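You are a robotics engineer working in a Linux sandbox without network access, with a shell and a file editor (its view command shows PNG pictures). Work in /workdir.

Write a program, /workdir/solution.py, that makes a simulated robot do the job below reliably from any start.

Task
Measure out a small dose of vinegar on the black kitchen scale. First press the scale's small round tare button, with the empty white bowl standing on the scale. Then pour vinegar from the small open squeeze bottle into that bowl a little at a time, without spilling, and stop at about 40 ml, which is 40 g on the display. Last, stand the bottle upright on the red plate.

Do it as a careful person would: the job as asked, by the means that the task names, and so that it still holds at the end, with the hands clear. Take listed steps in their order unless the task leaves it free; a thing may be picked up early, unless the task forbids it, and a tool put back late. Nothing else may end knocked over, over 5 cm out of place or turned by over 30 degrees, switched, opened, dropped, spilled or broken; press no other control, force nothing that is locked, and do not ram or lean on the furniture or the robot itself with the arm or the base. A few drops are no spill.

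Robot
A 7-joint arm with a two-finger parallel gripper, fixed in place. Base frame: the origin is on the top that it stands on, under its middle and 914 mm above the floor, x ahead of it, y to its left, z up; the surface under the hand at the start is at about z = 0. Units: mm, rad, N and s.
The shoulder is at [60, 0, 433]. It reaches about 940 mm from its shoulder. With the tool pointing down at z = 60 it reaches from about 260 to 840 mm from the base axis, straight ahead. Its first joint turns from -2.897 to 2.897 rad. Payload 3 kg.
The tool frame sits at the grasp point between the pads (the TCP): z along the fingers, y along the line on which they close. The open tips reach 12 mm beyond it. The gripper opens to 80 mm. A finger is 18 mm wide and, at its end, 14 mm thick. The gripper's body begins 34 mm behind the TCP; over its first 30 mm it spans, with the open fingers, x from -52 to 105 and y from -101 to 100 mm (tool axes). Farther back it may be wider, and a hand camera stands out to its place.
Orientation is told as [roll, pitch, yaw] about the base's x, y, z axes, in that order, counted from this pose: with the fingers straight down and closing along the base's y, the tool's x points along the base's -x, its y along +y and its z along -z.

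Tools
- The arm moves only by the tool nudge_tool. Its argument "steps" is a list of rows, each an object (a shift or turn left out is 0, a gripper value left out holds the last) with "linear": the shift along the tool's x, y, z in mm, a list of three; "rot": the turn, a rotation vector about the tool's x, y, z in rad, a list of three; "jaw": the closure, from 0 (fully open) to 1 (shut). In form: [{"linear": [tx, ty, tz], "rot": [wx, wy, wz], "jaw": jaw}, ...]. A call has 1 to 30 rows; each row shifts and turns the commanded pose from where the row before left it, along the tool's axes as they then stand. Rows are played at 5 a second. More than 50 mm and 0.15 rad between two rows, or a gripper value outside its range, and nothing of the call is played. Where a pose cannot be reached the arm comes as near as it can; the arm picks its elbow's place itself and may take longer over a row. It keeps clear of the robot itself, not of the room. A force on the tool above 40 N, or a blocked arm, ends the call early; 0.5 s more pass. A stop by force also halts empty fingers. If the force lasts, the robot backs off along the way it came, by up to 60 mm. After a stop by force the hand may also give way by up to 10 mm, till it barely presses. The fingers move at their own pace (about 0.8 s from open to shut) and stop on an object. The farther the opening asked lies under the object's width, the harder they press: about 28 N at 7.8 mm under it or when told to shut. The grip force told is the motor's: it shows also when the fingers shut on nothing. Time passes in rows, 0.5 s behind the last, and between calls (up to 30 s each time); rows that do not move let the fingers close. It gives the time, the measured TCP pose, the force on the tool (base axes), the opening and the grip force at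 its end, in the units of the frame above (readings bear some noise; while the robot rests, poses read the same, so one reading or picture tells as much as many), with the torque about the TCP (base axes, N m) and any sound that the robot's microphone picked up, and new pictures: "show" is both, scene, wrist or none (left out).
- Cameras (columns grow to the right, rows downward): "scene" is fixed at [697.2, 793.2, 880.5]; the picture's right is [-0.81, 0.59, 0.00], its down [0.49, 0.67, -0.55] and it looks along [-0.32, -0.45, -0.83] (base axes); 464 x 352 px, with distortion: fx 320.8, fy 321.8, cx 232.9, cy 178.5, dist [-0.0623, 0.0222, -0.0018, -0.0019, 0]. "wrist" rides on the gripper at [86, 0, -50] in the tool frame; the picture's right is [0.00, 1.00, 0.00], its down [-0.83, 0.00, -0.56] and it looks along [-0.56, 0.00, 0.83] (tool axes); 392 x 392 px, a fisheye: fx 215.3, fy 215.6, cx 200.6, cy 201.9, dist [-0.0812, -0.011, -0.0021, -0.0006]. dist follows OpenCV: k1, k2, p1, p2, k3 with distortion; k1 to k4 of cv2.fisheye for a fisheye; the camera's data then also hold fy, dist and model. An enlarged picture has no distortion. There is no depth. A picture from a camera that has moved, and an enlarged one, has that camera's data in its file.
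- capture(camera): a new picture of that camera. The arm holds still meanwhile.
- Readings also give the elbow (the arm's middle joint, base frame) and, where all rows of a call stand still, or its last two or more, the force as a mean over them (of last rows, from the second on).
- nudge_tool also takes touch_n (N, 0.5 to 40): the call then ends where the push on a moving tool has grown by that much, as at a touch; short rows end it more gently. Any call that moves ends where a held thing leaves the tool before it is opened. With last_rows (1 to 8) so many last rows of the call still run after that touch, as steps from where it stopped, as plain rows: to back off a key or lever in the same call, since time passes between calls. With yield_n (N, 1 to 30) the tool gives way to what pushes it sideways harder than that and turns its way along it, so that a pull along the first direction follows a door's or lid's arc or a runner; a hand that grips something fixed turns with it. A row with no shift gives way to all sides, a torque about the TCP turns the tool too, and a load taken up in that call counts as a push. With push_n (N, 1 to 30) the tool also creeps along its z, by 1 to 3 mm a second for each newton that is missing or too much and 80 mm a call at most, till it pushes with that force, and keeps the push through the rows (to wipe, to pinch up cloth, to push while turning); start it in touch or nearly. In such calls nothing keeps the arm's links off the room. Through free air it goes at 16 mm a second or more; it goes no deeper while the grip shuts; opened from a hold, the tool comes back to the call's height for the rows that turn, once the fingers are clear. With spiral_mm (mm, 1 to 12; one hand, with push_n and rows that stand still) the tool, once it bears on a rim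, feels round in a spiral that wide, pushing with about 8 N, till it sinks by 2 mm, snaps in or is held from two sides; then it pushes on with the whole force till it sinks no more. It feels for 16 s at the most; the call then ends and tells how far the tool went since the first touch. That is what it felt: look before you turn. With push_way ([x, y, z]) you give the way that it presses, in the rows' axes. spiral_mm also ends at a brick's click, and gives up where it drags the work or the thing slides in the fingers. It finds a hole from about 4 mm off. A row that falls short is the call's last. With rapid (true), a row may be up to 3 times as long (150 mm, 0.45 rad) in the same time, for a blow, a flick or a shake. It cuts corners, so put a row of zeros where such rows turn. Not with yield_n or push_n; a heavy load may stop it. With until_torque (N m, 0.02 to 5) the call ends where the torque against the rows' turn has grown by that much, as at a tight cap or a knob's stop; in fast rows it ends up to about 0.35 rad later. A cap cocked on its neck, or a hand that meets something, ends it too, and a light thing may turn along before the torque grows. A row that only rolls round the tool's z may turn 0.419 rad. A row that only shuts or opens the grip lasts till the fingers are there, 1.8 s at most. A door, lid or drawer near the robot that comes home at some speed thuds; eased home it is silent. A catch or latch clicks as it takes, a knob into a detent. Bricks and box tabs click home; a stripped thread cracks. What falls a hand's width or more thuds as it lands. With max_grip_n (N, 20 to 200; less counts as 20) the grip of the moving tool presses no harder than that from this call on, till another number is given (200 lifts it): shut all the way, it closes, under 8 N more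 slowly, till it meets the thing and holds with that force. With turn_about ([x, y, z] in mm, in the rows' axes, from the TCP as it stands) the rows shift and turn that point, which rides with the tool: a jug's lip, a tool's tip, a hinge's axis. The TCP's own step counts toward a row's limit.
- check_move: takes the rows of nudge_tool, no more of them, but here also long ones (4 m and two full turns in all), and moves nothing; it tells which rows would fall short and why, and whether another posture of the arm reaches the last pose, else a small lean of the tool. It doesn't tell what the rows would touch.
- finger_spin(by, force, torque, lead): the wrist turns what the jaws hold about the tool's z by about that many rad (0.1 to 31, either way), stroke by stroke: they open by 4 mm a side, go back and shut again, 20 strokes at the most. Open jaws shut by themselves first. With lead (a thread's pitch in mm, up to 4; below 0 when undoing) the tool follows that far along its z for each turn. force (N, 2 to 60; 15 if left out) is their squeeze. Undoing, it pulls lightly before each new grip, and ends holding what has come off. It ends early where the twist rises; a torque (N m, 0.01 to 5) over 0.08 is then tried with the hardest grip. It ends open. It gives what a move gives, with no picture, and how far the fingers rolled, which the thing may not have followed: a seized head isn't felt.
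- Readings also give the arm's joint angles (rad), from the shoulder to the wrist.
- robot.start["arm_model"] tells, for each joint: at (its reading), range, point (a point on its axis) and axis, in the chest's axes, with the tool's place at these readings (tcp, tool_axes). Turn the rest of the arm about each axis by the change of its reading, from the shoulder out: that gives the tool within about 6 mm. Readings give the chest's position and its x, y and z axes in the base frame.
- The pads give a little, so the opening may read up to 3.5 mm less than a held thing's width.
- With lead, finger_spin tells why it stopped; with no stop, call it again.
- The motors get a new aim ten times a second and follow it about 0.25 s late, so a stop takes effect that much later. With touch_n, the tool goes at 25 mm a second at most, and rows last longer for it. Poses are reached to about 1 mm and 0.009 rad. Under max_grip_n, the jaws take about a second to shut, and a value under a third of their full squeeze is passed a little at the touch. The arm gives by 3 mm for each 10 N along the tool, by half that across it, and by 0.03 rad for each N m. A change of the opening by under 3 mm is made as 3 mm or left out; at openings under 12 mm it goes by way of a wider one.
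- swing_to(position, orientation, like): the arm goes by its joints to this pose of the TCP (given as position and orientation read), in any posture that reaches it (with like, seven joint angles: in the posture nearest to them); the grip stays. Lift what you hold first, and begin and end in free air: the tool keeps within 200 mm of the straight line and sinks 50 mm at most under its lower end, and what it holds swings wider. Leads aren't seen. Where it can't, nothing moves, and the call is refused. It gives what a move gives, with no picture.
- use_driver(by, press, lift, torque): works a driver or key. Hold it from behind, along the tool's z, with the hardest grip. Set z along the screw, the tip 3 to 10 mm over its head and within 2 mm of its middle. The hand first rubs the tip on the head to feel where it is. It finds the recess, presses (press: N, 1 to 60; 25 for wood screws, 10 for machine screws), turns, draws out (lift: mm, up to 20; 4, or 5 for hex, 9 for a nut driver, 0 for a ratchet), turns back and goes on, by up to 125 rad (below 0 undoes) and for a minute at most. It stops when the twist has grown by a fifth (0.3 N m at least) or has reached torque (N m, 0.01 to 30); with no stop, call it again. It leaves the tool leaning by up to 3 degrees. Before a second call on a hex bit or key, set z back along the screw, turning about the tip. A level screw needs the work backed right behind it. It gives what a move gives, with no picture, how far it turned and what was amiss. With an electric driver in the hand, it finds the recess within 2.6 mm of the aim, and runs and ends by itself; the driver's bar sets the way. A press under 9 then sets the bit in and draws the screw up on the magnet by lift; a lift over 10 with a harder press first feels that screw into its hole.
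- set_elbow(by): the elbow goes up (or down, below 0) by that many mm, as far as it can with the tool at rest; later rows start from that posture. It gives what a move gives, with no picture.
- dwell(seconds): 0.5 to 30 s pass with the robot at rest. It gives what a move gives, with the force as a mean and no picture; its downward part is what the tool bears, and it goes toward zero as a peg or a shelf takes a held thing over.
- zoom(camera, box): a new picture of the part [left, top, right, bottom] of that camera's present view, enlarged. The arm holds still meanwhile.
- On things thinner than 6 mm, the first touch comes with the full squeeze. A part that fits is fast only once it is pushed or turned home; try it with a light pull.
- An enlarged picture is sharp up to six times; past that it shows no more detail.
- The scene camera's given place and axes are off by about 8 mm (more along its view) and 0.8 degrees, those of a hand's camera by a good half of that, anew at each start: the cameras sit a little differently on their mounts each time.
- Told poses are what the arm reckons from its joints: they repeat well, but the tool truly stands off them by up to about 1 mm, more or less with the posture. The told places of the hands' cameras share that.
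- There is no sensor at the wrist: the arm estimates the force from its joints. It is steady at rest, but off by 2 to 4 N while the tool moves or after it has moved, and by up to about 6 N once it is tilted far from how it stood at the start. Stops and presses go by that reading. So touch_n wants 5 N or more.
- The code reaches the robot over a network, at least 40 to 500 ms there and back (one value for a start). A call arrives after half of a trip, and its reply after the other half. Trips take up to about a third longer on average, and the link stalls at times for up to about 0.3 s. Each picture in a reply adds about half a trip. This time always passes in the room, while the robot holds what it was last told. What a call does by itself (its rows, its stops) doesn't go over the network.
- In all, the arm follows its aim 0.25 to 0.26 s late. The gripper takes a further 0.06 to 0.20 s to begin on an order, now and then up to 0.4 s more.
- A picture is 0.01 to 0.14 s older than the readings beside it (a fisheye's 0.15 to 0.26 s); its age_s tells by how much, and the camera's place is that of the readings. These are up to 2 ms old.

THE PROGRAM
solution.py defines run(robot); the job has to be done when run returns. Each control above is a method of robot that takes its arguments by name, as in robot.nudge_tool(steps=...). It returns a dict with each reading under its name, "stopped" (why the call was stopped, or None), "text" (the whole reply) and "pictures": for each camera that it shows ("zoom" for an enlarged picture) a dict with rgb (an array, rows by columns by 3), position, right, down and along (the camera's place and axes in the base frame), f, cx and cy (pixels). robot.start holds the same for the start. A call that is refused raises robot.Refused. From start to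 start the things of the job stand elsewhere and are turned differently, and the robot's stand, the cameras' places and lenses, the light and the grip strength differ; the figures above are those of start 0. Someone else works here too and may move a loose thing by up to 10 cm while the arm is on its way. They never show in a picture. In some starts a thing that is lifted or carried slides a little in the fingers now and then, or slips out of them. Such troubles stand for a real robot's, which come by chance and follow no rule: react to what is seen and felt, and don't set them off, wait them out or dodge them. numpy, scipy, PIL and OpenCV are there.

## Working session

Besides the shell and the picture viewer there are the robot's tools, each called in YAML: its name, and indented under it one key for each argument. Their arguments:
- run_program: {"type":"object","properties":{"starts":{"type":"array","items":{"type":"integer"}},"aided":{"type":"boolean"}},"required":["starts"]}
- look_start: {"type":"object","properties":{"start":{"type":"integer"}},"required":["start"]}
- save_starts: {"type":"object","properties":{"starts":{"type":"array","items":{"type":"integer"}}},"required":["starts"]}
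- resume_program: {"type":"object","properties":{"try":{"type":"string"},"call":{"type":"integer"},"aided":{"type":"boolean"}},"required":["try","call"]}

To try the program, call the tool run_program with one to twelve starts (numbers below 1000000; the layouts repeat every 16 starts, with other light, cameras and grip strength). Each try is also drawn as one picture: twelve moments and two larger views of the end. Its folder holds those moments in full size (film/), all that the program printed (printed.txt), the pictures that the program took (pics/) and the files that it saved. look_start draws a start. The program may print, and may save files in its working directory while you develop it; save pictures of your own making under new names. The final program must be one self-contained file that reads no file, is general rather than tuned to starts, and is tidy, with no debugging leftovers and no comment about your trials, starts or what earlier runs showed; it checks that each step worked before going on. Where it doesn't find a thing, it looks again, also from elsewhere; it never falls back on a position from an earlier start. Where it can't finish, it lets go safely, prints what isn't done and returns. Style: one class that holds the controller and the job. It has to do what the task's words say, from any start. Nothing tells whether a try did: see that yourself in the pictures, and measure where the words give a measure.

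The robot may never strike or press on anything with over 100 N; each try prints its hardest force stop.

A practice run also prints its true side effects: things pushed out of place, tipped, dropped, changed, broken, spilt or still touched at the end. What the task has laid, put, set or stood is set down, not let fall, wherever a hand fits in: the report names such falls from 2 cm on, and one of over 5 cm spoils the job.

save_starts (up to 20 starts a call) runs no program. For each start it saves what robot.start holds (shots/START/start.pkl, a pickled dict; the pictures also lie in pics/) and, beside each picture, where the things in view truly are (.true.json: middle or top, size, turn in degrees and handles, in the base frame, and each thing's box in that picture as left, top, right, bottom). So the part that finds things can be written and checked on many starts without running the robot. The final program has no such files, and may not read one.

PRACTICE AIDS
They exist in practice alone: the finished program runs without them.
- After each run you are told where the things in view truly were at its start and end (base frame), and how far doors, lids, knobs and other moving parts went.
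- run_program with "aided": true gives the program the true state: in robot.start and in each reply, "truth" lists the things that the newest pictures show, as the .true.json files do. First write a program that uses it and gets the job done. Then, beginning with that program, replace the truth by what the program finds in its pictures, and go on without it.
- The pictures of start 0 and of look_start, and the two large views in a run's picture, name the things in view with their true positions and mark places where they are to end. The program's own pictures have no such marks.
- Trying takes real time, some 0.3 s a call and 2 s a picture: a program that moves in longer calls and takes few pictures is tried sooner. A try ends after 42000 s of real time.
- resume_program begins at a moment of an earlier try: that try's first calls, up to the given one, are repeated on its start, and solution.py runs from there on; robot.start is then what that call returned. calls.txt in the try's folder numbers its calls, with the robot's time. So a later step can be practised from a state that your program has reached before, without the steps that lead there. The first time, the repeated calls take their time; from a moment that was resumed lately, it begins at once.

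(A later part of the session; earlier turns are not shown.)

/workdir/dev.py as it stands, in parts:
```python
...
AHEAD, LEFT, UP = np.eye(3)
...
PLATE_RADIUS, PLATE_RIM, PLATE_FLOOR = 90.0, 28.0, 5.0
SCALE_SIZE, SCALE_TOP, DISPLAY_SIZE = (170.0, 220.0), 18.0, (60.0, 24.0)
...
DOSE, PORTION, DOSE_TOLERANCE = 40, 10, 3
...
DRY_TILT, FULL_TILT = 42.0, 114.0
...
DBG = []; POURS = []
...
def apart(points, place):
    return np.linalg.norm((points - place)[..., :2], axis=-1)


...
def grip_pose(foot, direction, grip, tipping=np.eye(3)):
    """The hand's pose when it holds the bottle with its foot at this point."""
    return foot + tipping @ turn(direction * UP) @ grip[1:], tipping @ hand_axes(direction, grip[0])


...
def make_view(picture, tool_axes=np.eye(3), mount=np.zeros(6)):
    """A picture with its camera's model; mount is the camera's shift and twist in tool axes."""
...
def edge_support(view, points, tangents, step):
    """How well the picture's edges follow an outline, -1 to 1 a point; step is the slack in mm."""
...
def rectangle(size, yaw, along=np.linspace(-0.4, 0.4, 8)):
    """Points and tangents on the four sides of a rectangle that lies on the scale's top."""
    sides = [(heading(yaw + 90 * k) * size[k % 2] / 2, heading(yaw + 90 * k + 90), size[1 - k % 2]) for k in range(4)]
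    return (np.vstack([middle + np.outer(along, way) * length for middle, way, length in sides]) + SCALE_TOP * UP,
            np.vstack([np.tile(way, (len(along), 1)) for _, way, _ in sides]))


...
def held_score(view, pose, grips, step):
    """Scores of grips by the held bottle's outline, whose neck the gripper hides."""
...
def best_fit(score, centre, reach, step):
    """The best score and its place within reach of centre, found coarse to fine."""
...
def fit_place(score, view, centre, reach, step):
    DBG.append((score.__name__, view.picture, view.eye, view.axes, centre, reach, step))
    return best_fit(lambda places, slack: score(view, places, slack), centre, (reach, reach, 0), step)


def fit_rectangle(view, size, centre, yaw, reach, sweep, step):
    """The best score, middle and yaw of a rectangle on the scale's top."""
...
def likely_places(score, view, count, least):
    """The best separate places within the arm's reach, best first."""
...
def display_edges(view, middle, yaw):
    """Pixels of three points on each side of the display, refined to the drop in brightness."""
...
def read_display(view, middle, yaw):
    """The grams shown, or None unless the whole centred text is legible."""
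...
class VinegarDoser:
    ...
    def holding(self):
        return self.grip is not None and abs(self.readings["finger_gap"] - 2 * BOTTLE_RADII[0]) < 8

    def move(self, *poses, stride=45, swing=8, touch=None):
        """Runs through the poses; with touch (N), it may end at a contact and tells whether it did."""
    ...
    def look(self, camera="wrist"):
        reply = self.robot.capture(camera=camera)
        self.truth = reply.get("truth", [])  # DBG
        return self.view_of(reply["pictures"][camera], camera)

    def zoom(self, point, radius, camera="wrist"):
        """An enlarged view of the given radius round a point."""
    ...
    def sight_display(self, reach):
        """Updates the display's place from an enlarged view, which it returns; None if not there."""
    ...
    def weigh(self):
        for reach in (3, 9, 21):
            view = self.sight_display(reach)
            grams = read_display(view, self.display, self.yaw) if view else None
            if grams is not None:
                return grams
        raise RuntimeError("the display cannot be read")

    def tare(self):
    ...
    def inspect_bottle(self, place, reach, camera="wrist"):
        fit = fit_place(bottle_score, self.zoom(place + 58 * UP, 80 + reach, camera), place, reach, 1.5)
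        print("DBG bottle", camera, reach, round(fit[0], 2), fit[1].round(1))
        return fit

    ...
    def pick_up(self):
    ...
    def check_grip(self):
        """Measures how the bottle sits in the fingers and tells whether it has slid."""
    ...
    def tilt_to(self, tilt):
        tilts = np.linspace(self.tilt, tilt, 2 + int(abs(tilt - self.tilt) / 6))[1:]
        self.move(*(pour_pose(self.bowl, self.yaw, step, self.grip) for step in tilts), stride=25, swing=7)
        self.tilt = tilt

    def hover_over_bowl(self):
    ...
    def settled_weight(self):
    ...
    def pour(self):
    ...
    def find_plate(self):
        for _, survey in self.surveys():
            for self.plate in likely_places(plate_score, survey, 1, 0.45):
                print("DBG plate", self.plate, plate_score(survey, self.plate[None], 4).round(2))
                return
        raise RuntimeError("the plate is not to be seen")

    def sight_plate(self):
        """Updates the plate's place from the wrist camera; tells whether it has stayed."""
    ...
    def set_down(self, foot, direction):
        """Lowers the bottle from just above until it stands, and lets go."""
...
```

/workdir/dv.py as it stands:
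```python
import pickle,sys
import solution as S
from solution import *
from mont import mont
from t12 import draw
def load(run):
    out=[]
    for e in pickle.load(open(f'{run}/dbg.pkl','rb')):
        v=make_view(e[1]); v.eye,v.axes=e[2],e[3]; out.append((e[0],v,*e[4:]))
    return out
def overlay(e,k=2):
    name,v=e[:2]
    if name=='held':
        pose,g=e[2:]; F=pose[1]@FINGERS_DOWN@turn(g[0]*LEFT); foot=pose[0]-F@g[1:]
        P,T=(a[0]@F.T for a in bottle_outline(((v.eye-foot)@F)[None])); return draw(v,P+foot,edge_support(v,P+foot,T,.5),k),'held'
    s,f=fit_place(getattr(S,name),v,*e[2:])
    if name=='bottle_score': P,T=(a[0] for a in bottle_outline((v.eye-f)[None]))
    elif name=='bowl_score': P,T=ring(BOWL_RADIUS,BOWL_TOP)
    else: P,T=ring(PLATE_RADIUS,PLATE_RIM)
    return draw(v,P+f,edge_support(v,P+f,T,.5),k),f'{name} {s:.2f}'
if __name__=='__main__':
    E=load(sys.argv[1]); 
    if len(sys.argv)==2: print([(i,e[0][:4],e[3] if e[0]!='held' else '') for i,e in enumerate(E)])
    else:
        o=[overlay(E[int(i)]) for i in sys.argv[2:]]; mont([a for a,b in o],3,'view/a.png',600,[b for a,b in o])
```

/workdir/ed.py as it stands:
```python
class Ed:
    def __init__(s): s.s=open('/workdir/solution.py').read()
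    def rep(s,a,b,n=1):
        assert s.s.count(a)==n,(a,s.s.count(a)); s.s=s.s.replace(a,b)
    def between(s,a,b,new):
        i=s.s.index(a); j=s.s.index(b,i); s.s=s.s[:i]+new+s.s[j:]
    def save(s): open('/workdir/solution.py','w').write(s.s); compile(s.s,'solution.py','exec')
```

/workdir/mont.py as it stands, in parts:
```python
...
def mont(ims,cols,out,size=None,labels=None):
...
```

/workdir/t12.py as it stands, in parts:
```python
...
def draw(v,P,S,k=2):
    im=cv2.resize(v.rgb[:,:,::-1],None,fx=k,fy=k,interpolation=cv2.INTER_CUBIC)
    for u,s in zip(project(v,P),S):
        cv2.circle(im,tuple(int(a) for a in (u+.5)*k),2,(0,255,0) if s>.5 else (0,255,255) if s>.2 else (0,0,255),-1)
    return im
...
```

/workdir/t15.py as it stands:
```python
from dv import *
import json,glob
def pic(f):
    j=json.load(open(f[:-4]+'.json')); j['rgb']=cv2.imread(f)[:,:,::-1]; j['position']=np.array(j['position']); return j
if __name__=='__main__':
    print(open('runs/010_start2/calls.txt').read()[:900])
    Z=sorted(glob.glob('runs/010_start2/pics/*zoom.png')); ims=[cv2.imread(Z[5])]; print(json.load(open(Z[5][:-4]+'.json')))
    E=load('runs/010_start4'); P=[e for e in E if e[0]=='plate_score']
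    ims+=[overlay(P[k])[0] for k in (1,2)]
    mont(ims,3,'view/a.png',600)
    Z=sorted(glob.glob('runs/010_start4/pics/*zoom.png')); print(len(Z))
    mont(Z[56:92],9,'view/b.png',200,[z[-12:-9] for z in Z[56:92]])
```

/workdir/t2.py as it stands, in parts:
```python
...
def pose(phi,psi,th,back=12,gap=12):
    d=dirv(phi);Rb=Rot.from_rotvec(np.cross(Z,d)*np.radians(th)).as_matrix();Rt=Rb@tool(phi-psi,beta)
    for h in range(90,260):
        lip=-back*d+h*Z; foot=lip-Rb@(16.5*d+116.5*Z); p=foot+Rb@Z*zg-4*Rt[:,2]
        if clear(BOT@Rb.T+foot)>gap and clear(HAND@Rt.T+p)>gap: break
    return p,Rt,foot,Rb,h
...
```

```bash
cd /workdir && python3 - <<'EOF'
from ed import Ed
e=Ed()
e.rep("PLATE_RADIUS, PLATE_RIM, PLATE_FLOOR = 90.0, 28.0, 5.0","PLATE_RADIUS, PLATE_RIM, PLATE_FLOOR = 88.0, 24.0, 5.0")
e.rep("DOSE, PORTION, DOSE_TOLERANCE = 40, 10, 3","DOSE, DOSE_TOLERANCE = 40, 3")
e.rep("likely_places(bowl_score, view, 8, 0.25)","likely_places(bowl_score, view, 8, 0.4)")
e.rep("if guess[0] > 0.12)","if guess[0] > 0.25)")
e.rep("                    if score > 0.35:\n                        return","                    if score > 0.5:\n                        return")
e.rep("if reach > 4 or score < 0.55:","if reach > 4 or score < 0.7:")
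e.rep("        if score < 0.35:\n            return None","        if score < 0.5:\n            return None")
e.rep("if score < 0.28:","if score < 0.45:")
e.rep("        if score < 0.35:\n            score, place = self.inspect_bottle","        if score < 0.45:\n            score, place = self.inspect_bottle")
e.rep("        if score > 0.3:\n            self.bottle = np.r_","        if score > 0.39:\n            self.bottle = np.r_")
e.rep("        return score > 0.3\n","        return score > 0.39\n")
e.rep("survey, 5, 0.13)","survey, 5, 0.2)")
e.rep("if fits[-1][0] > 0.38:","if fits[-1][0] > 0.55:")
e.rep("[:2] if score > 0.3)","[:2] if score > 0.39)")
e.rep("self.inspect_bottle(self.bottle, 3)[0] > 0.2:","self.inspect_bottle(self.bottle, 3)[0] > 0.28:")
e.rep("""            if score < 0.3:
                self.bowl = expected""","""            if score < 0.45:
                self.bowl = expected""")
e.between("        score, grip = best_fit(lambda grips, slack: held_score","        DBG.append((\"held\"",'''
        def score(grips, slack):
            return held_score(view, self.pose, grips, slack / 2) - 0.009 * np.linalg.norm(grips - self.grip, axis=1)

        best, grip = best_fit(score, self.grip * [1, 1, 0, 1], (18, 9, 3, 21), 1.5)
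''')
e.rep('print("DBG held", round(score, 2)','print("DBG held", round(best, 2)')
e.rep("slid = score > 0.3 and","slid = best > 0.35 and")
e.between("    def pour_portion","        self.tilt_to(DRY_TILT)\n        self.grams",'''    def pour(self):
        """Dips the bottle a little further for each portion, by less as the dose comes near."""
        if not self.holding():
            self.pick_up()
        self.hover_over_bowl()
        self.tilt_to(DRY_TILT)
        grams, tilt, running = self.settled_weight(), DRY_TILT, False
        while grams < DOSE - 1:
            tilt += np.clip((DOSE - grams - 4) / 5, 0.3, 2)
            if tilt > FULL_TILT:
                raise RuntimeError(f"no more vinegar comes, at {grams} g")
            self.tilt_to(tilt)
            if running or self.weigh() > grams:
                self.tilt_to(tilt - 10)
                before, grams = grams, self.settled_weight()
                POURS.append(f"{tilt:.1f}/{grams}")  # DBG
                running = grams > before
                if self.check_grip():
                    tilt, running = tilt - 6, False
''')
e.between("    def sight_plate","    def set_down",'''    def sight_plate(self, leeway=12):
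        """Updates the plate's place from the wrist camera; tells whether it has stayed."""
        expected = self.plate
        score, self.plate = fit_place(plate_score, self.look(), expected, 130, 4)
        print("DBG sight plate", round(score, 2), self.plate)
        if score < 0.3:
            self.find_plate()
        return score >= 0.3 and apart(self.plate, expected) < leeway

''')
e.rep('''                self.check_grip()
                self.move(grip_pose(self.plate + 45 * UP, direction, self.grip), stride=20)
                if self.sight_plate():
''','''                foot = self.plate + PLATE_FLOOR * UP
                self.check_grip()
                self.move(grip_pose(foot + 45 * UP, direction, self.grip), stride=20)
                if self.sight_plate(leeway=25):
''')
e.rep("        self.set_down(self.plate + PLATE_FLOOR * UP, direction)","        self.set_down(foot, direction)")
e.save()
EOF
cp solution.py dev.py
```

```text
(no output)
```

run_program:
  starts: [2,4,5,6,7,8]
  aided: true

```text
start 2: the program ran to its end; ended at 60 s after 46 calls; force stops 0; side effects: none; picture: runs/014_start2/film.png
truly, at the start (base frame, mm): kitchen scale tare button middle [667.0, 593.0, 19.0], slid to -0.0 (shut 0.0, open 2.0); vinegar squeeze bottle middle [634.0, 429.0, 58.0], turned 146.0 degrees; small white bowl middle [552.0, 620.0, 46.0], turned 45.0 degrees; red side plate middle [325.0, 251.0, 14.0], turned 106.0 degrees
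truly, at the end (base frame, mm): kitchen scale tare button middle [667.0, 593.0, 19.0], slid to -0.0 (shut 0.0, open 2.0); vinegar squeeze bottle middle [634.0, 429.0, 58.0], turned 146.0 degrees; small white bowl middle [552.0, 620.0, 46.0], turned 45.0 degrees; red side plate middle [325.0, 251.0, 14.0], turned 106.0 degrees; kitchen scale middle [566.0, 608.0, 9.0], turned 49.0 degrees; dial middle [361.0, 686.0, 48.0], turned to 0.0 degrees (shut 0.0, open 355.0); kitchen timer middle [361.0, 686.0, 17.0], turned 35.0 degrees; nozzle cap middle [566.0, 848.0, 23.0], turned 45.0 degrees
truly, parts that move: kitchen scale tare button slides from 0 (shut) to 2 (open) mm: -0 at the start, -0 to -0 on the way, -0 at the end; dial turns from 0 (shut) to 355 (open) degrees: 0 at the start, 0 to 0 on the way, 0 at the end
DBG plate [328. 256.   0.] [0.95]
DBG bottle scene 24 0.25 [ -47.2 -232.4    0. ]
DBG bottle scene 24 0.62 [640.4 437.8   0. ]
DBG scale 0.9 0.61 [0.84, 0.36] [540. 612.   0.] [630.9 550.5   0. ] 48.4
DBG display 0.47 [627.6 552.7   0. ] 49.1
Trouble: the display is not where it was seen
DBG plate [328. 256.   0.] [0.94]
DBG scale 0.9 0.61 [0.87, 0.39] [540. 612.   0.] [630.  549.4   0. ] 48.6
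DBG display 0.45 [627.  552.4   0. ] 52.2
Trouble: the display is not where it was seen
DBG plate [328. 256.   0.] [0.94]
DBG scale 0.9 0.59 [0.86, 0.38] [540. 612.   0.] [630.9 549.5   0. ] 47.5
DBG display 0.46 [627.6 553.2   0. ] 48.9
Trouble: the display is not where it was seen
DBG plate [328. 256.   0.] [0.93]
DBG scale 0.9 0.6 [0.88, 0.33] [540. 612.   0.] [630.9 550.    0. ] 47.5
DBG display 0.48 [627.6 553.    0. ] 48.9
Trouble: the display is not where it was seen
Not done: tare the scale; pour 40 g of vinegar; stand the bottle on the plate
DBG pours

start 4: the program ran to its end; ended at 200 s after 158 calls; force stops 0; side effects: none; picture: runs/014_start4/film.png
truly, at the start (base frame, mm): kitchen scale tare button middle [561.0, 558.0, 19.0], slid to -0.0 (shut 0.0, open 2.0); vinegar squeeze bottle middle [347.0, 273.0, 58.0], turned -37.0 degrees; small white bowl middle [446.0, 584.0, 46.0], turned 45.0 degrees; red side plate middle [64.0, 329.0, 14.0], turned 109.0 degrees; dial middle [255.0, 650.0, 48.0], turned to 0.0 degrees (shut 0.0, open 355.0); kitchen timer middle [255.0, 650.0, 17.0], turned 35.0 degrees; lid middle [152.0, 803.0, 264.0], turned 45.0 degrees; frying oil bottle middle [152.0, 803.0, 134.0], turned 45.0 degrees; kitchen scale middle [460.0, 573.0, 9.0], turned 49.0 degrees
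truly, at the end (base frame, mm): kitchen scale tare button middle [561.0, 558.0, 19.0], slid to -0.0 (shut 0.0, open 2.0); vinegar squeeze bottle middle [64.0, 332.0, 63.0], turned 14.0 degrees; small white bowl middle [446.0, 584.0, 46.0], turned 45.0 degrees; red side plate middle [64.0, 329.0, 14.0], turned 109.0 degrees; dial middle [255.0, 650.0, 48.0], turned to 0.0 degrees (shut 0.0, open 355.0); kitchen timer middle [255.0, 650.0, 17.0], turned 35.0 degrees; kitchen tongs middle [-211.0, 453.0, 98.0], turned 45.0 degrees
truly, parts that move: kitchen scale tare button slides from 0 (shut) to 2 (open) mm: -0 at the start, -0 to 1.2 on the way, -0 at the end; dial turns from 0 (shut) to 355 (open) degrees: 0 at the start, 0 to 0 on the way, 0 at the end; pan unit top drawer slides from 0 (shut) to 460 (open) mm: 0 at the start, 0 to 0 on the way, 0 at the end; induction plate heat dial turns from 210 (shut) to 0 (open) degrees: 210 at the start, 210 to 210 on the way, 210 at the end; kitchen tongs arm turns from 0 (shut) to 7 (open) degrees: -0 at the start, -0 to -0 on the way, -0 at the end
DBG plate [ 64. 336.   0.] [0.94]
DBG bottle scene 24 0.63 [341.8 284.8   0. ]
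DBG scale 0.53 0.7 [0.91, 0.33] [444. 588.   0.] [522.  518.9   0. ] 48.6
DBG display 0.95 [521.3 521.9   0. ] 49.3
DBG display 1.0 [520.9 512.5   0. ] 49.3
DBG display 0.97 [528.4 511.8   0. ] 49.3
DBG calib [ -1.35  -5.08   3.71   0.18  -0.01   0.08 525.24 517.18  49.27] 0.13 0.27
DBG bowl 0.84 [450.41 584.34   0.  ]
DBG bottle wrist 30 0.65 [347.  273.5   0. ]
DBG room -50 180
DBG before tare 135 [525.6 516.8   0. ] 49.3
DBG move [567. 514.  32.] 4.4 0.6 stopped in row 15: the force on the tool changed b [0.665, 1.121, 0.166, 1.436, -1.241, 0.497, -1.457] [-1.4, -0.5, 2.9]
DBG press [ 0.3  0.3 -2.9] click [-1.4, -0.5, 2.9]
DBG move [567. 514. 169.] 1.9 0.6  [0.597, 0.824, 0.267, 1.632, -1.105, 0.613, -1.616] [1.0, 1.4, -0.3]
The scale is tared.
DBG bottle wrist 30 0.69 [346.6 273.5   0. ]
DBG plate 0.59 [ 69. 329.   0.]
DBG bottle wrist 30 0.71 [347.8 273.5   0. ]
DBG bottle wrist 3 0.61 [347.  273.9   0. ]
DBG grip 70 48.4 24.0
DBG held 0.81 [46.1 -4.6  1.5 82.2] 48.4 67.3
   DBG truth [-4.6 -0.6 82.7] 0 0.1
DBG bowl 0.84 [450.41 586.34   0.  ]
DBG held 0.76 [48.  -6.5  1.5 83.8] 47.3 73.6
   DBG truth [-5.8  0.2 83.8] 2 0.1
DBG held 0.7 [46.9 -7.6  1.1 85.6] 47.3 115.0
   DBG truth [-8.2  0.2 85.2] 77 77.9
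DBG held 0.74 [47.2 -8.8  1.1 84.1] 47.3 122.3
   DBG truth [-8.1 -0.3 85.7] 79 79.9
DBG held 0.77 [48.  -8.4  1.1 84.5] 47.3 134.8
   DBG truth [-8.1 -0.7 85.4] 80 80.9
DBG held 0.79 [48.  -8.8  1.1 84.5] 47.3 142.3
   DBG truth [-7.9 -0.3 85.1] 82 82.9
DBG held 0.76 [47.6 -8.8  1.1 84.1] 47.2 149.8
   DBG truth [-8.6 -0.1 85. ] 83 84.4
DBG held 0.73 [47.2 -8.8  1.5 84.1] 47.2 157.1
   DBG truth [-8.  -0.6 85. ] 84 84.7
DBG held 0.72 [47.6 -9.1  1.1 83.8] 47.2 164.7
   DBG truth [-8.4 -0.6 85.5] 84 85.1
DBG sight plate 0.86 [ 64. 333.   0.]
DBG held 0.6 [48.4 -9.5  1.1 84.5] 47.2 182.8
   DBG truth [-8.5 -0.2 85.2] 0 0.6
DBG sight plate 0.51 [ 53. 341.   0.]
DBG held 0.61 [ 50.2 -10.6   1.5  82.6] 47.2 187.1
   DBG truth [-8.   0.7 84.6] 0 0.6
DBG move [ 72. 329.  79.] 10.7 0.4 stopped in row 10: the force on the tool changed b [-0.005, 0.972, 0.935, 2.777, 0.494, 0.042, -2.463] [-0.3, -0.3, -0.4]
DBG set down [-0.2  0.4  0.7]
DBG bottle wrist 30 0.81 [ 63.2 334.1   5. ]
DBG sight plate 0.86 [ 65. 333.   0.]
Done: 39 g are in the bowl and the bottle stands on the plate.
DBG pours 88.0/10 90.0/17 90.0/20 92.0/27 93.8/34 94.2/38 94.5/39

start 5: the program ran to its end; ended at 239 s after 157 calls; force stops 0; side effects: none; picture: runs/014_start5/film.png
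truly, at the start (base frame, mm): kitchen scale tare button middle [841.0, -2.0, 19.0], slid to -0.0 (shut 0.0, open 2.0); vinegar squeeze bottle middle [460.0, -6.0, 58.0], turned 43.0 degrees; small white bowl middle [779.0, 98.0, 46.0], turned 0.0 degrees; red side plate middle [471.0, 165.0, 14.0], turned -175.0 degrees
truly, at the end (base frame, mm): kitchen scale tare button middle [841.0, -2.0, 19.0], slid to -0.0 (shut 0.0, open 2.0); vinegar squeeze bottle middle [469.0, 166.0, 63.0], turned 66.0 degrees; small white bowl middle [779.0, 98.0, 46.0], turned 0.0 degrees; red side plate middle [471.0, 165.0, 14.0], turned -175.0 degrees; dial middle [690.0, 280.0, 48.0], turned to 0.0 degrees (shut 0.0, open 355.0); kitchen scale middle [780.0, 80.0, 9.0], turned 4.0 degrees; kitchen timer middle [690.0, 280.0, 17.0], turned -10.0 degrees
truly, parts that move: kitchen scale tare button slides from 0 (shut) to 2 (open) mm: -0 at the start, -0 to 2 on the way, -0 at the end; dial turns from 0 (shut) to 355 (open) degrees: 0 at the start, 0 to 0 on the way, 0 at the end; induction plate heat dial turns from 210 (shut) to 0 (open) degrees: 210 at the start, 210 to 210 on the way, 210 at the end; kitchen tongs arm turns from 0 (shut) to 7 (open) degrees: -0 at the start, -0 to -0 on the way, -0 at the end
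 0.  ]
DBG held 0.68 [45.8 -2.8  0.8 83. ] 49.0 93.9
   DBG truth [-8.9 -0.  81.8] 0 0.3
DBG display 0.68 [783.3  -8.6   0. ] 3.4
DBG display 0.67 [783.   -8.6   0. ] 4.2
DBG display 0.67 [783.3  -8.6   0. ] 3.4
DBG display 0.61 [783.3  -8.2   0. ] 3.4
DBG display 0.58 [784.1  -8.2   0. ] 4.2
DBG display 0.58 [782.6  -7.8   0. ] 3.4
DBG display 0.56 [783.3  -8.2   0. ] 3.4
DBG display 0.55 [782.6  -8.2   0. ] 4.9
DBG display 0.55 [783.   -8.2   0. ] 3.4
DBG display 0.56 [784.5  -7.8   0. ] 3.4
DBG display 0.53 [784.5  -7.8   0. ] 3.4
DBG display 0.52 [784.5  -7.5   0. ] 3.4
DBG display 0.55 [783.7  -7.8   0. ] 3.4
DBG display 0.52 [784.8  -7.1   0. ] 2.7
DBG display 0.54 [784.5  -7.5   0. ] 3.4
DBG display 0.52 [784.8  -7.1   0. ] 4.2
DBG display 0.52 [784.5  -7.8   0. ] 3.4
DBG display 0.52 [784.5  -7.8   0. ] 3.4
DBG display 0.52 [784.1  -7.8   0. ] 3.4
DBG held 0.77 [46.5 -2.4  1.1 81.9] 49.0 149.5
   DBG truth [-9.1  0.7 81.6] 76 76.2
DBG display 0.58 [782.6  -7.5   0. ] 3.4
DBG display 0.54 [784.5  -7.5   0. ] 3.4
DBG display 0.53 [784.1  -7.5   0. ] 4.2
DBG held 0.75 [46.9 -3.1  1.5 81.9] 49.0 160.9
   DBG truth [-9.1  0.6 82.2] 78 78.1
DBG display 0.53 [784.1  -7.5   0. ] 3.4
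DBG display 0.52 [782.2  -7.8   0. ] 2.7
DBG held 0.78 [46.9 -2.8  0.4 82.2] 49.0 169.4
   DBG truth [-9.  -0.6 82.2] 80 80.1
DBG display 0.54 [782.2  -7.5   0. ] 3.4
DBG display 0.53 [784.8  -7.1   0. ] 4.2
DBG display 0.55 [782.6  -7.5   0. ] 3.4
DBG held 0.77 [46.1 -2.8  1.1 83. ] 49.0 181.2
   DBG truth [-8.8  0.5 81.9] 81 81.7
DBG display 0.53 [784.5  -7.5   0. ] 3.4
DBG display 0.52 [784.8  -7.5   0. ] 2.7
DBG held 0.74 [46.5 -2.4  1.1 83.4] 48.7 189.7
   DBG truth [-9.3  0.1 81.8] 83 82.9
DBG display 0.54 [784.5  -7.5   0. ] 4.2
DBG display 0.53 [784.5  -7.5   0. ] 3.4
DBG held 0.73 [46.9 -2.   1.1 82.6] 48.7 198.5
   DBG truth [-9.4  0.  82. ] 83 83.4
DBG sight plate 0.87 [469. 161.   0.]
DBG held 0.71 [46.1 -3.1  0.8 81.1] 48.7 217.4
   DBG truth [-8.8  0.1 81.7] 1 0.3
DBG sight plate 0.48 [473. 180.   0.]
DBG held 0.78 [47.2 -3.5  0.4 81.1] 48.7 222.8
   DBG truth [-9.3 -0.  81.2] 1 0.2
DBG move [469. 156.  78.] 9.3 0.2 stopped in row 12: the force on the tool changed b [-0.986, 1.063, 0.904, 2.506, 0.166, 0.141, -2.072] [-0.8, -1.6, 1.8]
DBG set down [-0.1  1.3 -0.8]
DBG bottle wrist 30 0.77 [468.6 165.5   5. ]
DBG sight plate 0.79 [470. 163.   0.]
Done: 40 g are in the bowl and the bottle stands on the plate.
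DBG pours 86.0/7 88.0/13 90.0/21 92.0/31 93.0/36 93.3/40

start 6: the program ran to its end; ended at 186 s after 144 calls; force stops 0; side effects: none; picture: runs/014_start6/film.png
truly, at the start (base frame, mm): kitchen scale tare button middle [631.0, 628.0, 19.0], slid to -0.0 (shut 0.0, open 2.0); vinegar squeeze bottle middle [529.0, 399.0, 58.0], turned 18.0 degrees; small white bowl middle [517.0, 655.0, 46.0], turned 45.0 degrees; red side plate middle [312.0, 309.0, 14.0], turned -26.0 degrees
truly, at the end (base frame, mm): kitchen scale tare button middle [631.0, 628.0, 19.0], slid to -0.0 (shut 0.0, open 2.0); vinegar squeeze bottle middle [311.0, 313.0, 63.0], turned 28.0 degrees; small white bowl middle [517.0, 655.0, 46.0], turned 45.0 degrees; red side plate middle [312.0, 309.0, 14.0], turned -26.0 degrees
truly, parts that move: kitchen scale tare button slides from 0 (shut) to 2 (open) mm: -0 at the start, -0 to 0.9 on the way, -0 at the end; dial turns from 0 (shut) to 355 (open) degrees: 0 at the start, 0 to 0 on the way, 0 at the end; pan unit top drawer slides from 0 (shut) to 460 (open) mm: 0 at the start, 0 to 0 on the way, 0 at the end; induction plate heat dial turns from 210 (shut) to 0 (open) degrees: 210 at the start, 210 to 210 on the way, 210 at the end
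DBG plate [312. 312.   0.] [0.97]
DBG bottle scene 24 0.65 [531.4 402.5   0. ]
DBG scale 0.52 0.64 [0.9, 0.35] [524. 660.   0.] [603.  588.4   0. ] 47.6
DBG display 0.72 [601.9 590.6   0. ] 49.1
DBG display 0.61 [591.4 595.1   0. ] 49.8
DBG display 0.9 [588.4 585.8   0. ] 49.1
DBG calib [  2.4    2.38   4.67  -0.08   0.31  -0.07 595.02 587.12  48.92] 0.09 0.21
DBG bowl 0.81 [518.61 654.77   0.  ]
DBG bottle wrist 30 0.62 [529.1 398.4   0. ]
DBG room -50 66
DBG before tare 135 [595.4 587.1   0. ] 48.9
DBG move [637. 584.  32.] 5.2 0.5 stopped in row 13: the force on the tool changed b [0.752, 1.518, 0.197, 0.693, -0.86, 0.719, -1.93] [-0.4, -3.1, 2.8]
DBG press [-0.1  1.5 -2.3] click [-0.4, -3.1, 2.8]
The scale is tared.
DBG bottle wrist 30 0.64 [529.5 397.6   0. ]
DBG plate 0.97 [312. 310.   0.]
DBG bottle wrist 30 0.65 [529.5 398.    0. ]
DBG bottle wrist 3 0.53 [528.  401.4   0. ]
DBG grip 70 49.6 28.9
DBG held 0.64 [46.9 -7.2  0.  83.4] 49.6 67.2
   DBG truth [-6.1  0.2 81.9] 0 0.7
DBG move [552. 611. 273.] 2.9 0.6  [0.251, 1.127, 0.824, 1.183, 0.126, 0.976, -1.611] [1.9, 0.3, -1.1]
DBG bowl 0.8 [519.11 653.77   0.  ]
DBG held 0.61 [45.  -6.1  1.1 84.1] 49.6 72.4
   DBG truth [-6.6  0.9 81.5] 0 0.6
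DBG held 0.72 [48.  -6.1  1.1 80.8] 49.6 111.5
   DBG truth [-6.1  0.5 82.1] 74 74.2
DBG held 0.75 [46.9 -6.1  0.8 83. ] 49.6 118.8
   DBG truth [-6.4  0.2 82.6] 76 76.0
DBG held 0.75 [48.  -6.1  0.8 80.4] 49.6 128.5
   DBG truth [-6.9  0.5 81.9] 78 78.3
DBG held 0.77 [46.9 -6.5  1.1 81.5] 49.3 135.8
   DBG truth [-6.7  0.4 81.5] 80 80.0
DBG held 0.79 [47.2 -5.4  0.8 82.2] 49.3 143.4
   DBG truth [-6.5 -0.3 82. ] 82 81.9
DBG held 0.79 [47.6 -6.1  1.1 81.5] 49.3 150.4
   DBG truth [-6.3 -0.1 82.3] 82 82.5
DBG move [351. 246. 223.] 2.6 0.2  [-1.103, 0.689, 1.379, 2.745, 0.286, 0.494, -2.075] [0.9, 1.9, -0.9]
DBG sight plate 0.97 [311. 311.   0.]
DBG held 0.73 [45.4 -6.1  0.  84.1] 49.3 168.1
   DBG truth [-6.4 -0.2 82.9] 1 0.2
DBG sight plate 0.57 [309. 313.   0.]
DBG held 0.7 [46.5 -7.2  0.  82.2] 49.3 172.2
   DBG truth [-6.4  0.2 82.2] 1 0.1
DBG move [314. 307.  78.] 10.1 0.4 stopped in row 12: the force on the tool changed b [-0.553, 1.042, 0.911, 2.618, 0.223, 0.087, -2.159] [1.9, 1.1, 0.7]
DBG set down [0.6 0.5 0.1]
DBG bottle wrist 30 0.79 [309.9 313.2   5. ]
DBG sight plate 0.85 [313. 310.   0.]
Done: 39 g are in the bowl and the bottle stands on the plate.
DBG pours 84.0/4 86.0/10 88.0/17 90.0/26 92.0/35 92.3/39

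start 7: the program ran to its end; ended at 168 s after 153 calls; force stops 0; side effects: none; picture: runs/014_start7/film.png
truly, at the start (base frame, mm): kitchen scale tare button middle [631.0, 628.0, 19.0], slid to -0.0 (shut 0.0, open 2.0); vinegar squeeze bottle middle [434.0, 332.0, 58.0], turned 16.0 degrees; small white bowl middle [517.0, 655.0, 46.0], turned 45.0 degrees; red side plate middle [291.0, 493.0, 14.0], turned -178.0 degrees
truly, at the end (base frame, mm): kitchen scale tare button middle [631.0, 628.0, 19.0], slid to -0.0 (shut 0.0, open 2.0); vinegar squeeze bottle middle [290.0, 497.0, 63.0], turned 40.0 degrees; small white bowl middle [517.0, 655.0, 46.0], turned 45.0 degrees; red side plate middle [291.0, 493.0, 14.0], turned -178.0 degrees; kitchen scale middle [530.0, 643.0, 9.0], turned 49.0 degrees; dial middle [325.0, 721.0, 48.0], turned to 0.0 degrees (shut 0.0, open 355.0); kitchen timer middle [325.0, 721.0, 17.0], turned 35.0 degrees
truly, parts that move: kitchen scale tare button slides from 0 (shut) to 2 (open) mm: -0 at the start, -0 to 1 on the way, -0 at the end; dial turns from 0 (shut) to 355 (open) degrees: 0 at the start, 0 to 0 on the way, 0 at the end; pan unit top drawer slides from 0 (shut) to 460 (open) mm: 0 at the start, 0 to 0 on the way, 0 at the end; induction plate heat dial turns from 210 (shut) to 0 (open) degrees: 210 at the start, 210 to 210 on the way, 210 at the end
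DBG plate [296. 504.   0.] [1.]
DBG bottle scene 24 0.82 [440.  341.8   0. ]
DBG scale 0.58 0.68 [0.9, 0.36] [520. 656.   0.] [600.  583.4   0. ] 47.6
DBG display 0.83 [597.8 586.    0. ] 49.1
DBG display 0.62 [593.6 589.4   0. ] 49.8
DBG display 0.71 [591.8 586.8   0. ] 48.4
DBG calib [ -1.75   1.86   5.82  -0.06   0.05  -0.03 594.58 585.76  49.14] 0.27 0.48
DBG bowl 0.85 [517.91 653.6    0.  ]
DBG bottle wrist 30 0.62 [432.1 332.8   0. ]
DBG room -50 175
DBG before tare 135 [595.  586.1   0. ] 49.1
DBG move [636. 583.  32.] 4.4 0.2 stopped in row 14: the force on the tool changed b [0.703, 1.531, 0.318, 0.691, -1.011, 0.75, -1.904] [-1.8, -2.8, 2.0]
DBG press [ 0.7  0.9 -3. ] click [-1.8, -2.8, 2.0]
DBG move [636. 583. 169.] 2.2 0.1  [0.63, 1.134, 0.344, 1.094, -0.997, 0.791, -1.862] [-0.5, 0.0, -1.6]
The scale is tared.
DBG bottle wrist 30 0.67 [434.  330.5   0. ]
DBG plate 0.8 [291. 489.   0.]
DBG bottle wrist 30 0.73 [433.2 333.5   0. ]
DBG bottle wrist 3 0.58 [434.8 330.9   0. ]
DBG grip 70 49.5 21.6
DBG held 0.74 [49.1 -2.8  0.8 81.5] 49.5 62.1
   DBG truth [-3.  -0.  84.1] 0 0.3
DBG bowl 0.84 [519.41 650.1    0.  ]
DBG held 0.62 [48.4 -2.4  0.4 81.5] 49.5 68.0
   DBG truth [-2.8 -0.5 82.9] 0 0.3
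DBG held 0.71 [49.1 -1.2  0.4 82.2] 49.5 100.7
   DBG truth [-2.8  1.  83.8] 76 76.1
DBG held 0.72 [49.5 -2.   0.8 83. ] 49.3 111.5
   DBG truth [-3.   0.6 84.7] 77 77.3
DBG held 0.79 [49.1 -1.6  0.4 82.6] 49.3 117.8
   DBG truth [-2.3  0.5 84.3] 79 79.3
DBG held 0.84 [49.1 -1.6  0.4 82.6] 49.3 124.2
   DBG truth [-2.5  0.6 84.2] 81 81.1
DBG held 0.82 [48.8 -1.2  0.4 82.6] 49.3 130.8
   DBG truth [-2.8  0.3 84.1] 83 82.5
DBG held 0.81 [48.8 -1.6  0.8 82.6] 49.3 137.2
   DBG truth [-2.7  0.8 84. ] 83 82.7
DBG sight plate 0.85 [292. 493.   0.]
DBG held 0.75 [47.2 -2.   0.4 83. ] 49.3 152.2
   DBG truth [-2.9 -0.1 83.5] 1 1.2
DBG sight plate 0.46 [284. 501.   0.]
DBG held 0.74 [47.6 -1.6  0.  82.2] 49.3 156.1
   DBG truth [-3.5  0.3 82.9] 1 1.2
DBG move [293. 492.  77.] 11.9 0.1 stopped in row 11: the force on the tool changed b [-0.063, 1.183, 0.911, 2.192, -0.003, 0.258, -1.831] [-0.9, 0.4, 1.5]
DBG set down [-0.2  1.9  1.8]
DBG bottle wrist 30 0.69 [290.5 496.    5. ]
DBG sight plate 0.84 [291. 492.   0.]
Done: 40 g are in the bowl and the bottle stands on the plate.
DBG pours 86.0/10 88.0/17 90.0/22 92.0/30 93.2/37 93.5/40

start 8: the program ran to its end; ended at 208 s after 155 calls; force stops 0; side effects: none; picture: runs/014_start8/film.png
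truly, at the start (base frame, mm): kitchen scale tare button middle [631.0, 628.0, 19.0], slid to -0.0 (shut 0.0, open 2.0); vinegar squeeze bottle middle [449.0, 357.0, 58.0], turned -98.0 degrees; small white bowl middle [517.0, 655.0, 46.0], turned 45.0 degrees; red side plate middle [236.0, 494.0, 14.0], turned 156.0 degrees
truly, at the end (base frame, mm): kitchen scale tare button middle [632.0, 629.0, 19.0], slid to -0.0 (shut 0.0, open 2.0); vinegar squeeze bottle middle [237.0, 485.0, 63.0], turned -76.0 degrees; small white bowl middle [517.0, 655.0, 46.0], turned 45.0 degrees; red side plate middle [236.0, 494.0, 14.0], turned 156.0 degrees; dial middle [325.0, 721.0, 48.0], turned to 0.0 degrees (shut 0.0, open 355.0); kitchen scale middle [531.0, 643.0, 9.0], turned 49.0 degrees; kitchen timer middle [325.0, 721.0, 17.0], turned 35.0 degrees
truly, parts that move: kitchen scale tare button slides from 0 (shut) to 2 (open) mm: -0 at the start, -0 to 0.9 on the way, -0 at the end; dial turns from 0 (shut) to 355 (open) degrees: 0 at the start, 0 to 0 on the way, 0 at the end; pan unit top drawer slides from 0 (shut) to 460 (open) mm: 0 at the start, 0 to 0 on the way, 0 at the end; induction plate heat dial turns from 210 (shut) to 0 (open) degrees: 210 at the start, 210 to 210 on the way, 210 at the end; kitchen tongs arm turns from 0 (shut) to 7 (open) degrees: -0 at the start, -0 to -0 on the way, -0 at the end
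.1 410.    0. ]
DBG bottle scene 24 0.24 [317.5 743.    0. ]
DBG scale 0.85 0.72 [0.89, 0.34] [516. 656.   0.] [595.5 587.9   0. ] 48.6
DBG display 1.0 [594.8 588.3   0. ] 49.3
DBG display 1.0 [594.  587.9   0. ] 50.0
DBG display 1.0 [595.9 589.    0. ] 49.3
DBG calib [ -0.11  -0.12  -0.09   0.08  -0.07  -0.01 594.8  588.61  49.68] 0.51 0.78
DBG bowl 0.7 [519.48 656.2    0.  ]
DBG bottle wrist 30 0.62 [448.4 353.8   0. ]
DBG room -50 151
DBG before tare 135 [596.3 587.9   0. ] 49.7
DBG move [638. 585.  32.] 7.2 0.6 stopped in row 15: the force on the tool changed b [0.717, 1.524, 0.276, 0.693, -0.951, 0.731, -1.923] [2.0, 1.0, 1.6]
DBG press [ 0.4  0.3 -0.1] click [2.0, 1.0, 1.6]
DBG move [638. 585. 169.] 1.9 0.5  [0.663, 1.14, 0.295, 1.073, -0.949, 0.782, -1.89] [0.1, 1.0, -1.0]
The scale is tared.
DBG bottle wrist 30 0.66 [449.1 352.2   0. ]
DBG plate 0.87 [244. 481.   0.]
DBG bottle wrist 30 0.61 [448.8 354.1   0. ]
DBG bottle wrist 3 0.42 [447.2 356.4   0. ]
DBG grip 70 48.2 29.4
DBG held 0.68 [ 45.8 -10.2   0.   84.9] 48.2 71.7
   DBG truth [-7.3  2.  82.6] 0 0.3
DBG bowl 0.82 [518.98 654.7    0.  ]
DBG held 0.74 [ 46.5 -10.6  -0.4  84.9] 47.3 77.8
   DBG truth [-7.9  0.8 84.6] 1 2.2
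DBG held 0.77 [ 48.  -12.5  -0.4  86. ] 47.3 120.3
   DBG truth [-10.7  -1.8  87.9] 75 75.8
DBG held 0.76 [ 47.2 -11.4  -0.4  86.4] 47.2 130.9
   DBG truth [-10.   -1.6  87.7] 77 77.5
DBG held 0.76 [ 47.2 -11.8  -0.8  86. ] 47.2 141.1
   DBG truth [-10.7  -2.   88. ] 79 79.8
DBG held 0.69 [ 47.2 -11.8  -0.4  86.4] 47.2 148.9
   DBG truth [-10.5  -1.4  87.1] 81 81.8
DBG held 0.73 [ 48.4 -12.5  -0.4  85.6] 47.2 156.7
   DBG truth [-11.2  -1.2  87.3] 83 83.8
DBG held 0.73 [ 48.4 -12.5  -0.4  85.6] 47.2 164.3
   DBG truth [-11.4  -1.6  87.7] 84 84.0
DBG held 0.73 [ 48.  -12.1  -0.4  85.6] 47.1 172.3
   DBG truth [-10.7  -1.6  87.1] 84 84.4
DBG sight plate 0.84 [240. 489.   0.]
DBG held 0.79 [ 44.6 -12.5  -0.4  86.8] 47.1 189.9
   DBG truth [-10.6   2.1  82.8] 1 2.3
DBG sight plate 0.77 [233. 495.   0.]
DBG held 0.79 [ 45.4 -11.   -0.8  84.9] 47.1 194.3
   DBG truth [-10.2   1.4  84.4] 1 2.2
DBG move [248. 482.  80.] 10.7 0.4 stopped in row 12: the force on the tool changed b [0.007, 1.093, 0.89, 2.292, 0.051, 0.206, -1.862] [3.3, 2.7, 2.5]
DBG set down [-0.7 -0.3  0.6]
DBG bottle wrist 30 0.77 [238.1 480.4   5. ]
DBG sight plate 0.84 [242. 492.   0.]
Done: 41 g are in the bowl and the bottle stands on the plate.
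DBG pours 84.0/4 86.0/9 88.0/17 90.0/26 92.0/34 92.4/38 92.7/41
```

```bash
cd /workdir && head -22 runs/014_start5/printed.txt | cut -c1-220; cat > t22.py <<'EOF'
from t15 import *
ims=[];L=[]
for f,c,y in [(sorted(glob.glob('runs/014_start2/pics/*zoom.png'))[2],[627.6,552.7,0],49.1),(sorted(glob.glob('runs/014_start5/pics/*zoom.png'))[40],[784,-7.5,0],3.4)]:
    v=make_view(pic(f)); print(f,v.eye,v.focal)
    s,m,yaw=fit_rectangle(v,DISPLAY_SIZE,np.array(c),y,12,6,1.5); print(s,m,yaw)
    P,T=rectangle(DISPLAY_SIZE,yaw); ims.append(draw(v,P+m,edge_support(v,P+m,T,.375)))
    for k in (.94,.96,.98,1,1.02,1.04,1.06): print(k,fit_rectangle(v,np.array(DISPLAY_SIZE)*k,np.array(c),y,12,6,1.5))
mont(ims,2,'view/a.png',780)
EOF
python3 t22.py
```

```text
DBG plate [480. 160.   0.] [0.96]
DBG bottle scene 24 0.76 [468.8  -9.    0. ]
DBG scale 0.68 0.61 [0.9, 0.34] [776. 100.   0.] [782.6  -6.8   0. ] 3.3
DBG display 0.5 [784.1  -3.8   0. ] 3.3
Trouble: the display is not where it was seen
DBG plate [480. 160.   0.] [0.97]
DBG scale 0.68 0.6 [0.89, 0.33] [776. 100.   0.] [782.1  -7.3   0. ] 2.3
DBG display 0.51 [783.9  -4.    0. ] 3.0
DBG display 0.72 [782.1  -8.5   0. ] 3.0
DBG display 0.53 [784.3 -10.3   0. ] 3.8
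DBG calib [ -2.69  -3.03   3.98  -0.14  -0.11   0.12 784.83  -7.08   3.44] 0.39 0.87
DBG bowl 0.7 [780.48  96.23   0.  ]
DBG bottle wrist 30 0.71 [459.   -7.5   0. ]
DBG room -50 213
DBG display 0.61 [785.2  -5.6   0. ] 2.7
DBG before tare 135 [785.2  -5.6   0. ] 2.7
DBG move [812. -38.  32.] 3.8 0.7  [-0.284, 1.232, 0.34, 1.278, -1.325, 0.592, -1.576] [-5.0, 2.2, 5.3]
DBG press [ 0.7 -0.2 -3.5] click [-5.0, 2.2, 5.3]
DBG move [812. -38. 169.] 4.3 0.5  [-0.361, 0.944, 0.44, 1.489, -1.215, 0.705, -1.677] [-0.6, 1.7, -2.0]
DBG display 0.57 [785.2  -5.6   0. ] 2.7
The scale is tared.
DBG move [ 412. -129.  229.] 2.3 0.4  [-1.271, -0.106, 0.911, 2.759, 0.7, 0.553, -2.178] [0.2, -0.3, 0.7]
runs/014_start2/pics/012_zoom.png [529.9 452.8 226.7] [738.6 738.6]
0.46507362951783326 [627.6 552.7   0. ] 49.1
0.94 (np.float64(0.6947870806114235), array([627.6  , 550.825,   0.   ]), np.float64(49.1))
0.96 (np.float64(0.6935105367803822), array([627.6  , 550.825,   0.   ]), np.float64(49.1))
0.98 (np.float64(0.569553419450216), array([627.975, 551.2  ,   0.   ]), np.float64(49.1))
1 (np.float64(0.46507362951783326), array([627.6, 552.7,   0. ]), np.float64(49.1))
1.02 (np.float64(0.653948779352338), array([628.725, 554.2  ,   0.   ]), np.float64(49.1))
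1.04 (np.float64(0.9403864356757715), array([628.725, 554.2  ,   0.   ]), np.float64(49.1))
1.06 (np.float64(0.9941045508571252), array([628.725, 554.575,   0.   ]), np.float64(49.1))
runs/014_start5/pics/132_zoom.png [766.2 -22.  191. ] [443.1 443.1]
0.4838046167468023 [780.25  -10.125   0.   ] 4.116197243913529
0.94 (np.float64(0.37304231678735456), array([782.5 , -11.25,   0.  ]), np.float64(4.923823923220274))
0.96 (np.float64(0.3639242684547751), array([776.875,  -9.375,   0.   ]), np.float64(4.146038795743259))
0.98 (np.float64(0.4102680973592465), array([781.  ,  -9.75,   0.  ]), np.float64(1.9383729716050426))
1 (np.float64(0.4838046167468023), array([780.25 , -10.125,   0.   ]), np.float64(4.116197243913529))
1.02 (np.float64(0.6309655427671924), array([779.125, -10.125,   0.   ]), np.float64(2.6978458393004616))
1.04 (np.float64(0.9859974654284897), array([779.125, -10.125,   0.   ]), np.float64(3.4))
1.06 (np.float64(0.8311178163168185), array([779.125,  -9.75 ,   0.   ]), np.float64(3.4))
```

View /workdir/view/a.png

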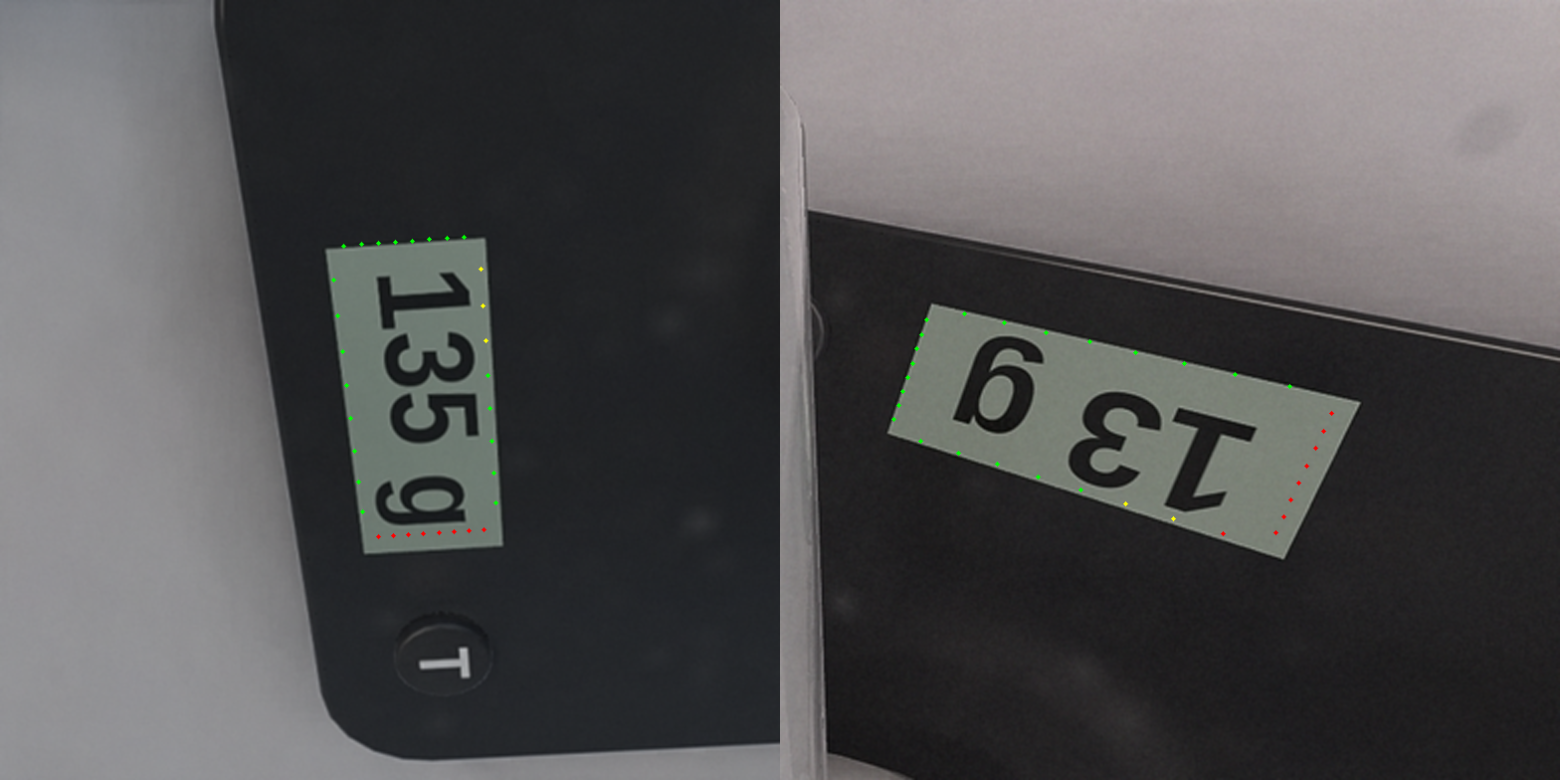

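```bash
cd /workdir && python3 - <<'EOF'
from ed import Ed
e=Ed()
e.rep('''def display_edges(view, middle, yaw):
    """Pixels of three points on each side of the display, refined to the drop in brightness."""
    points, tangents = rectangle(DISPLAY_SIZE, yaw, np.array([-0.3, 0, 0.3]))''','''def display_edges(view, size, middle, yaw):
    """Pixels of three points on each side of the display, refined to the drop in brightness."""
    points, tangents = rectangle(size, yaw, np.array([-0.3, 0, 0.3]))''')
e.between("    def sight_display","    def calibrate","")
e.between("            view = self.sight_display(21)\n","        def misfit",'''            view = self.zoom(self.display + SCALE_TOP * UP, 72)
            fits = [(*fit_rectangle(view, size, self.display, self.yaw, 30, 9, 1.5), size)
                    for size in np.outer(np.linspace(0.88, 1.12, 9), DISPLAY_SIZE)]
            score, middle, yaw, size = max(fits, key=lambda fit: fit[0])
            print("DBG display", round(score, 2), middle.round(1), round(yaw, 1), size[0] / 60)
            if score < 0.6:
                raise RuntimeError("the display is not where it was seen")
            sightings.append((view.picture, self.pose[1], display_edges(view, size, middle, yaw)))

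''')
e.rep("errors = [0.6 * mount / np.repeat((3, 0.35), 3)]","errors = [0.5 * mount / np.repeat((5, 0.4), 3)]")
e.between("    def weigh(self)","    def tare(self)",'''    def weigh(self):
        """Reads the display, and follows it if it is not quite where it was."""
        for reach in (3, 9, 21):
            view = self.zoom(self.display + SCALE_TOP * UP, 42 + reach)
            score, middle, yaw = fit_rectangle(view, DISPLAY_SIZE, self.display, self.yaw, reach, reach / 2, 1.5)
            if reach > 4 or score < 0.7: print("DBG display", round(score, 2), middle.round(1), round(yaw, 1))
            grams = read_display(view, middle, yaw) if score > 0.4 else None
            if grams is not None:
                self.display, self.yaw = middle, yaw
                return grams
        raise RuntimeError("the display cannot be read")

''')
e.rep('''        print("DBG held", round(best''','''        if (abs(grip - self.grip) > 3.5).any() or best < 0.55: print("DBG held", round(best''')
e.rep('''        for t in self.truth:  # DBG
''','''        for t in self.truth if (abs(grip - self.grip) > 3.5).any() or not self.tilt else []:  # DBG
''')
e.rep('''        if stopped or miss > 1.8 or twist > 1: print("DBG move"''','''        if (stopped and not touch) or (not stopped and (miss > 4.5 or twist > 1.5)): print("DBG move"''')
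e.save()
EOF
cp solution.py dev.py
```

```text
(no output)
```

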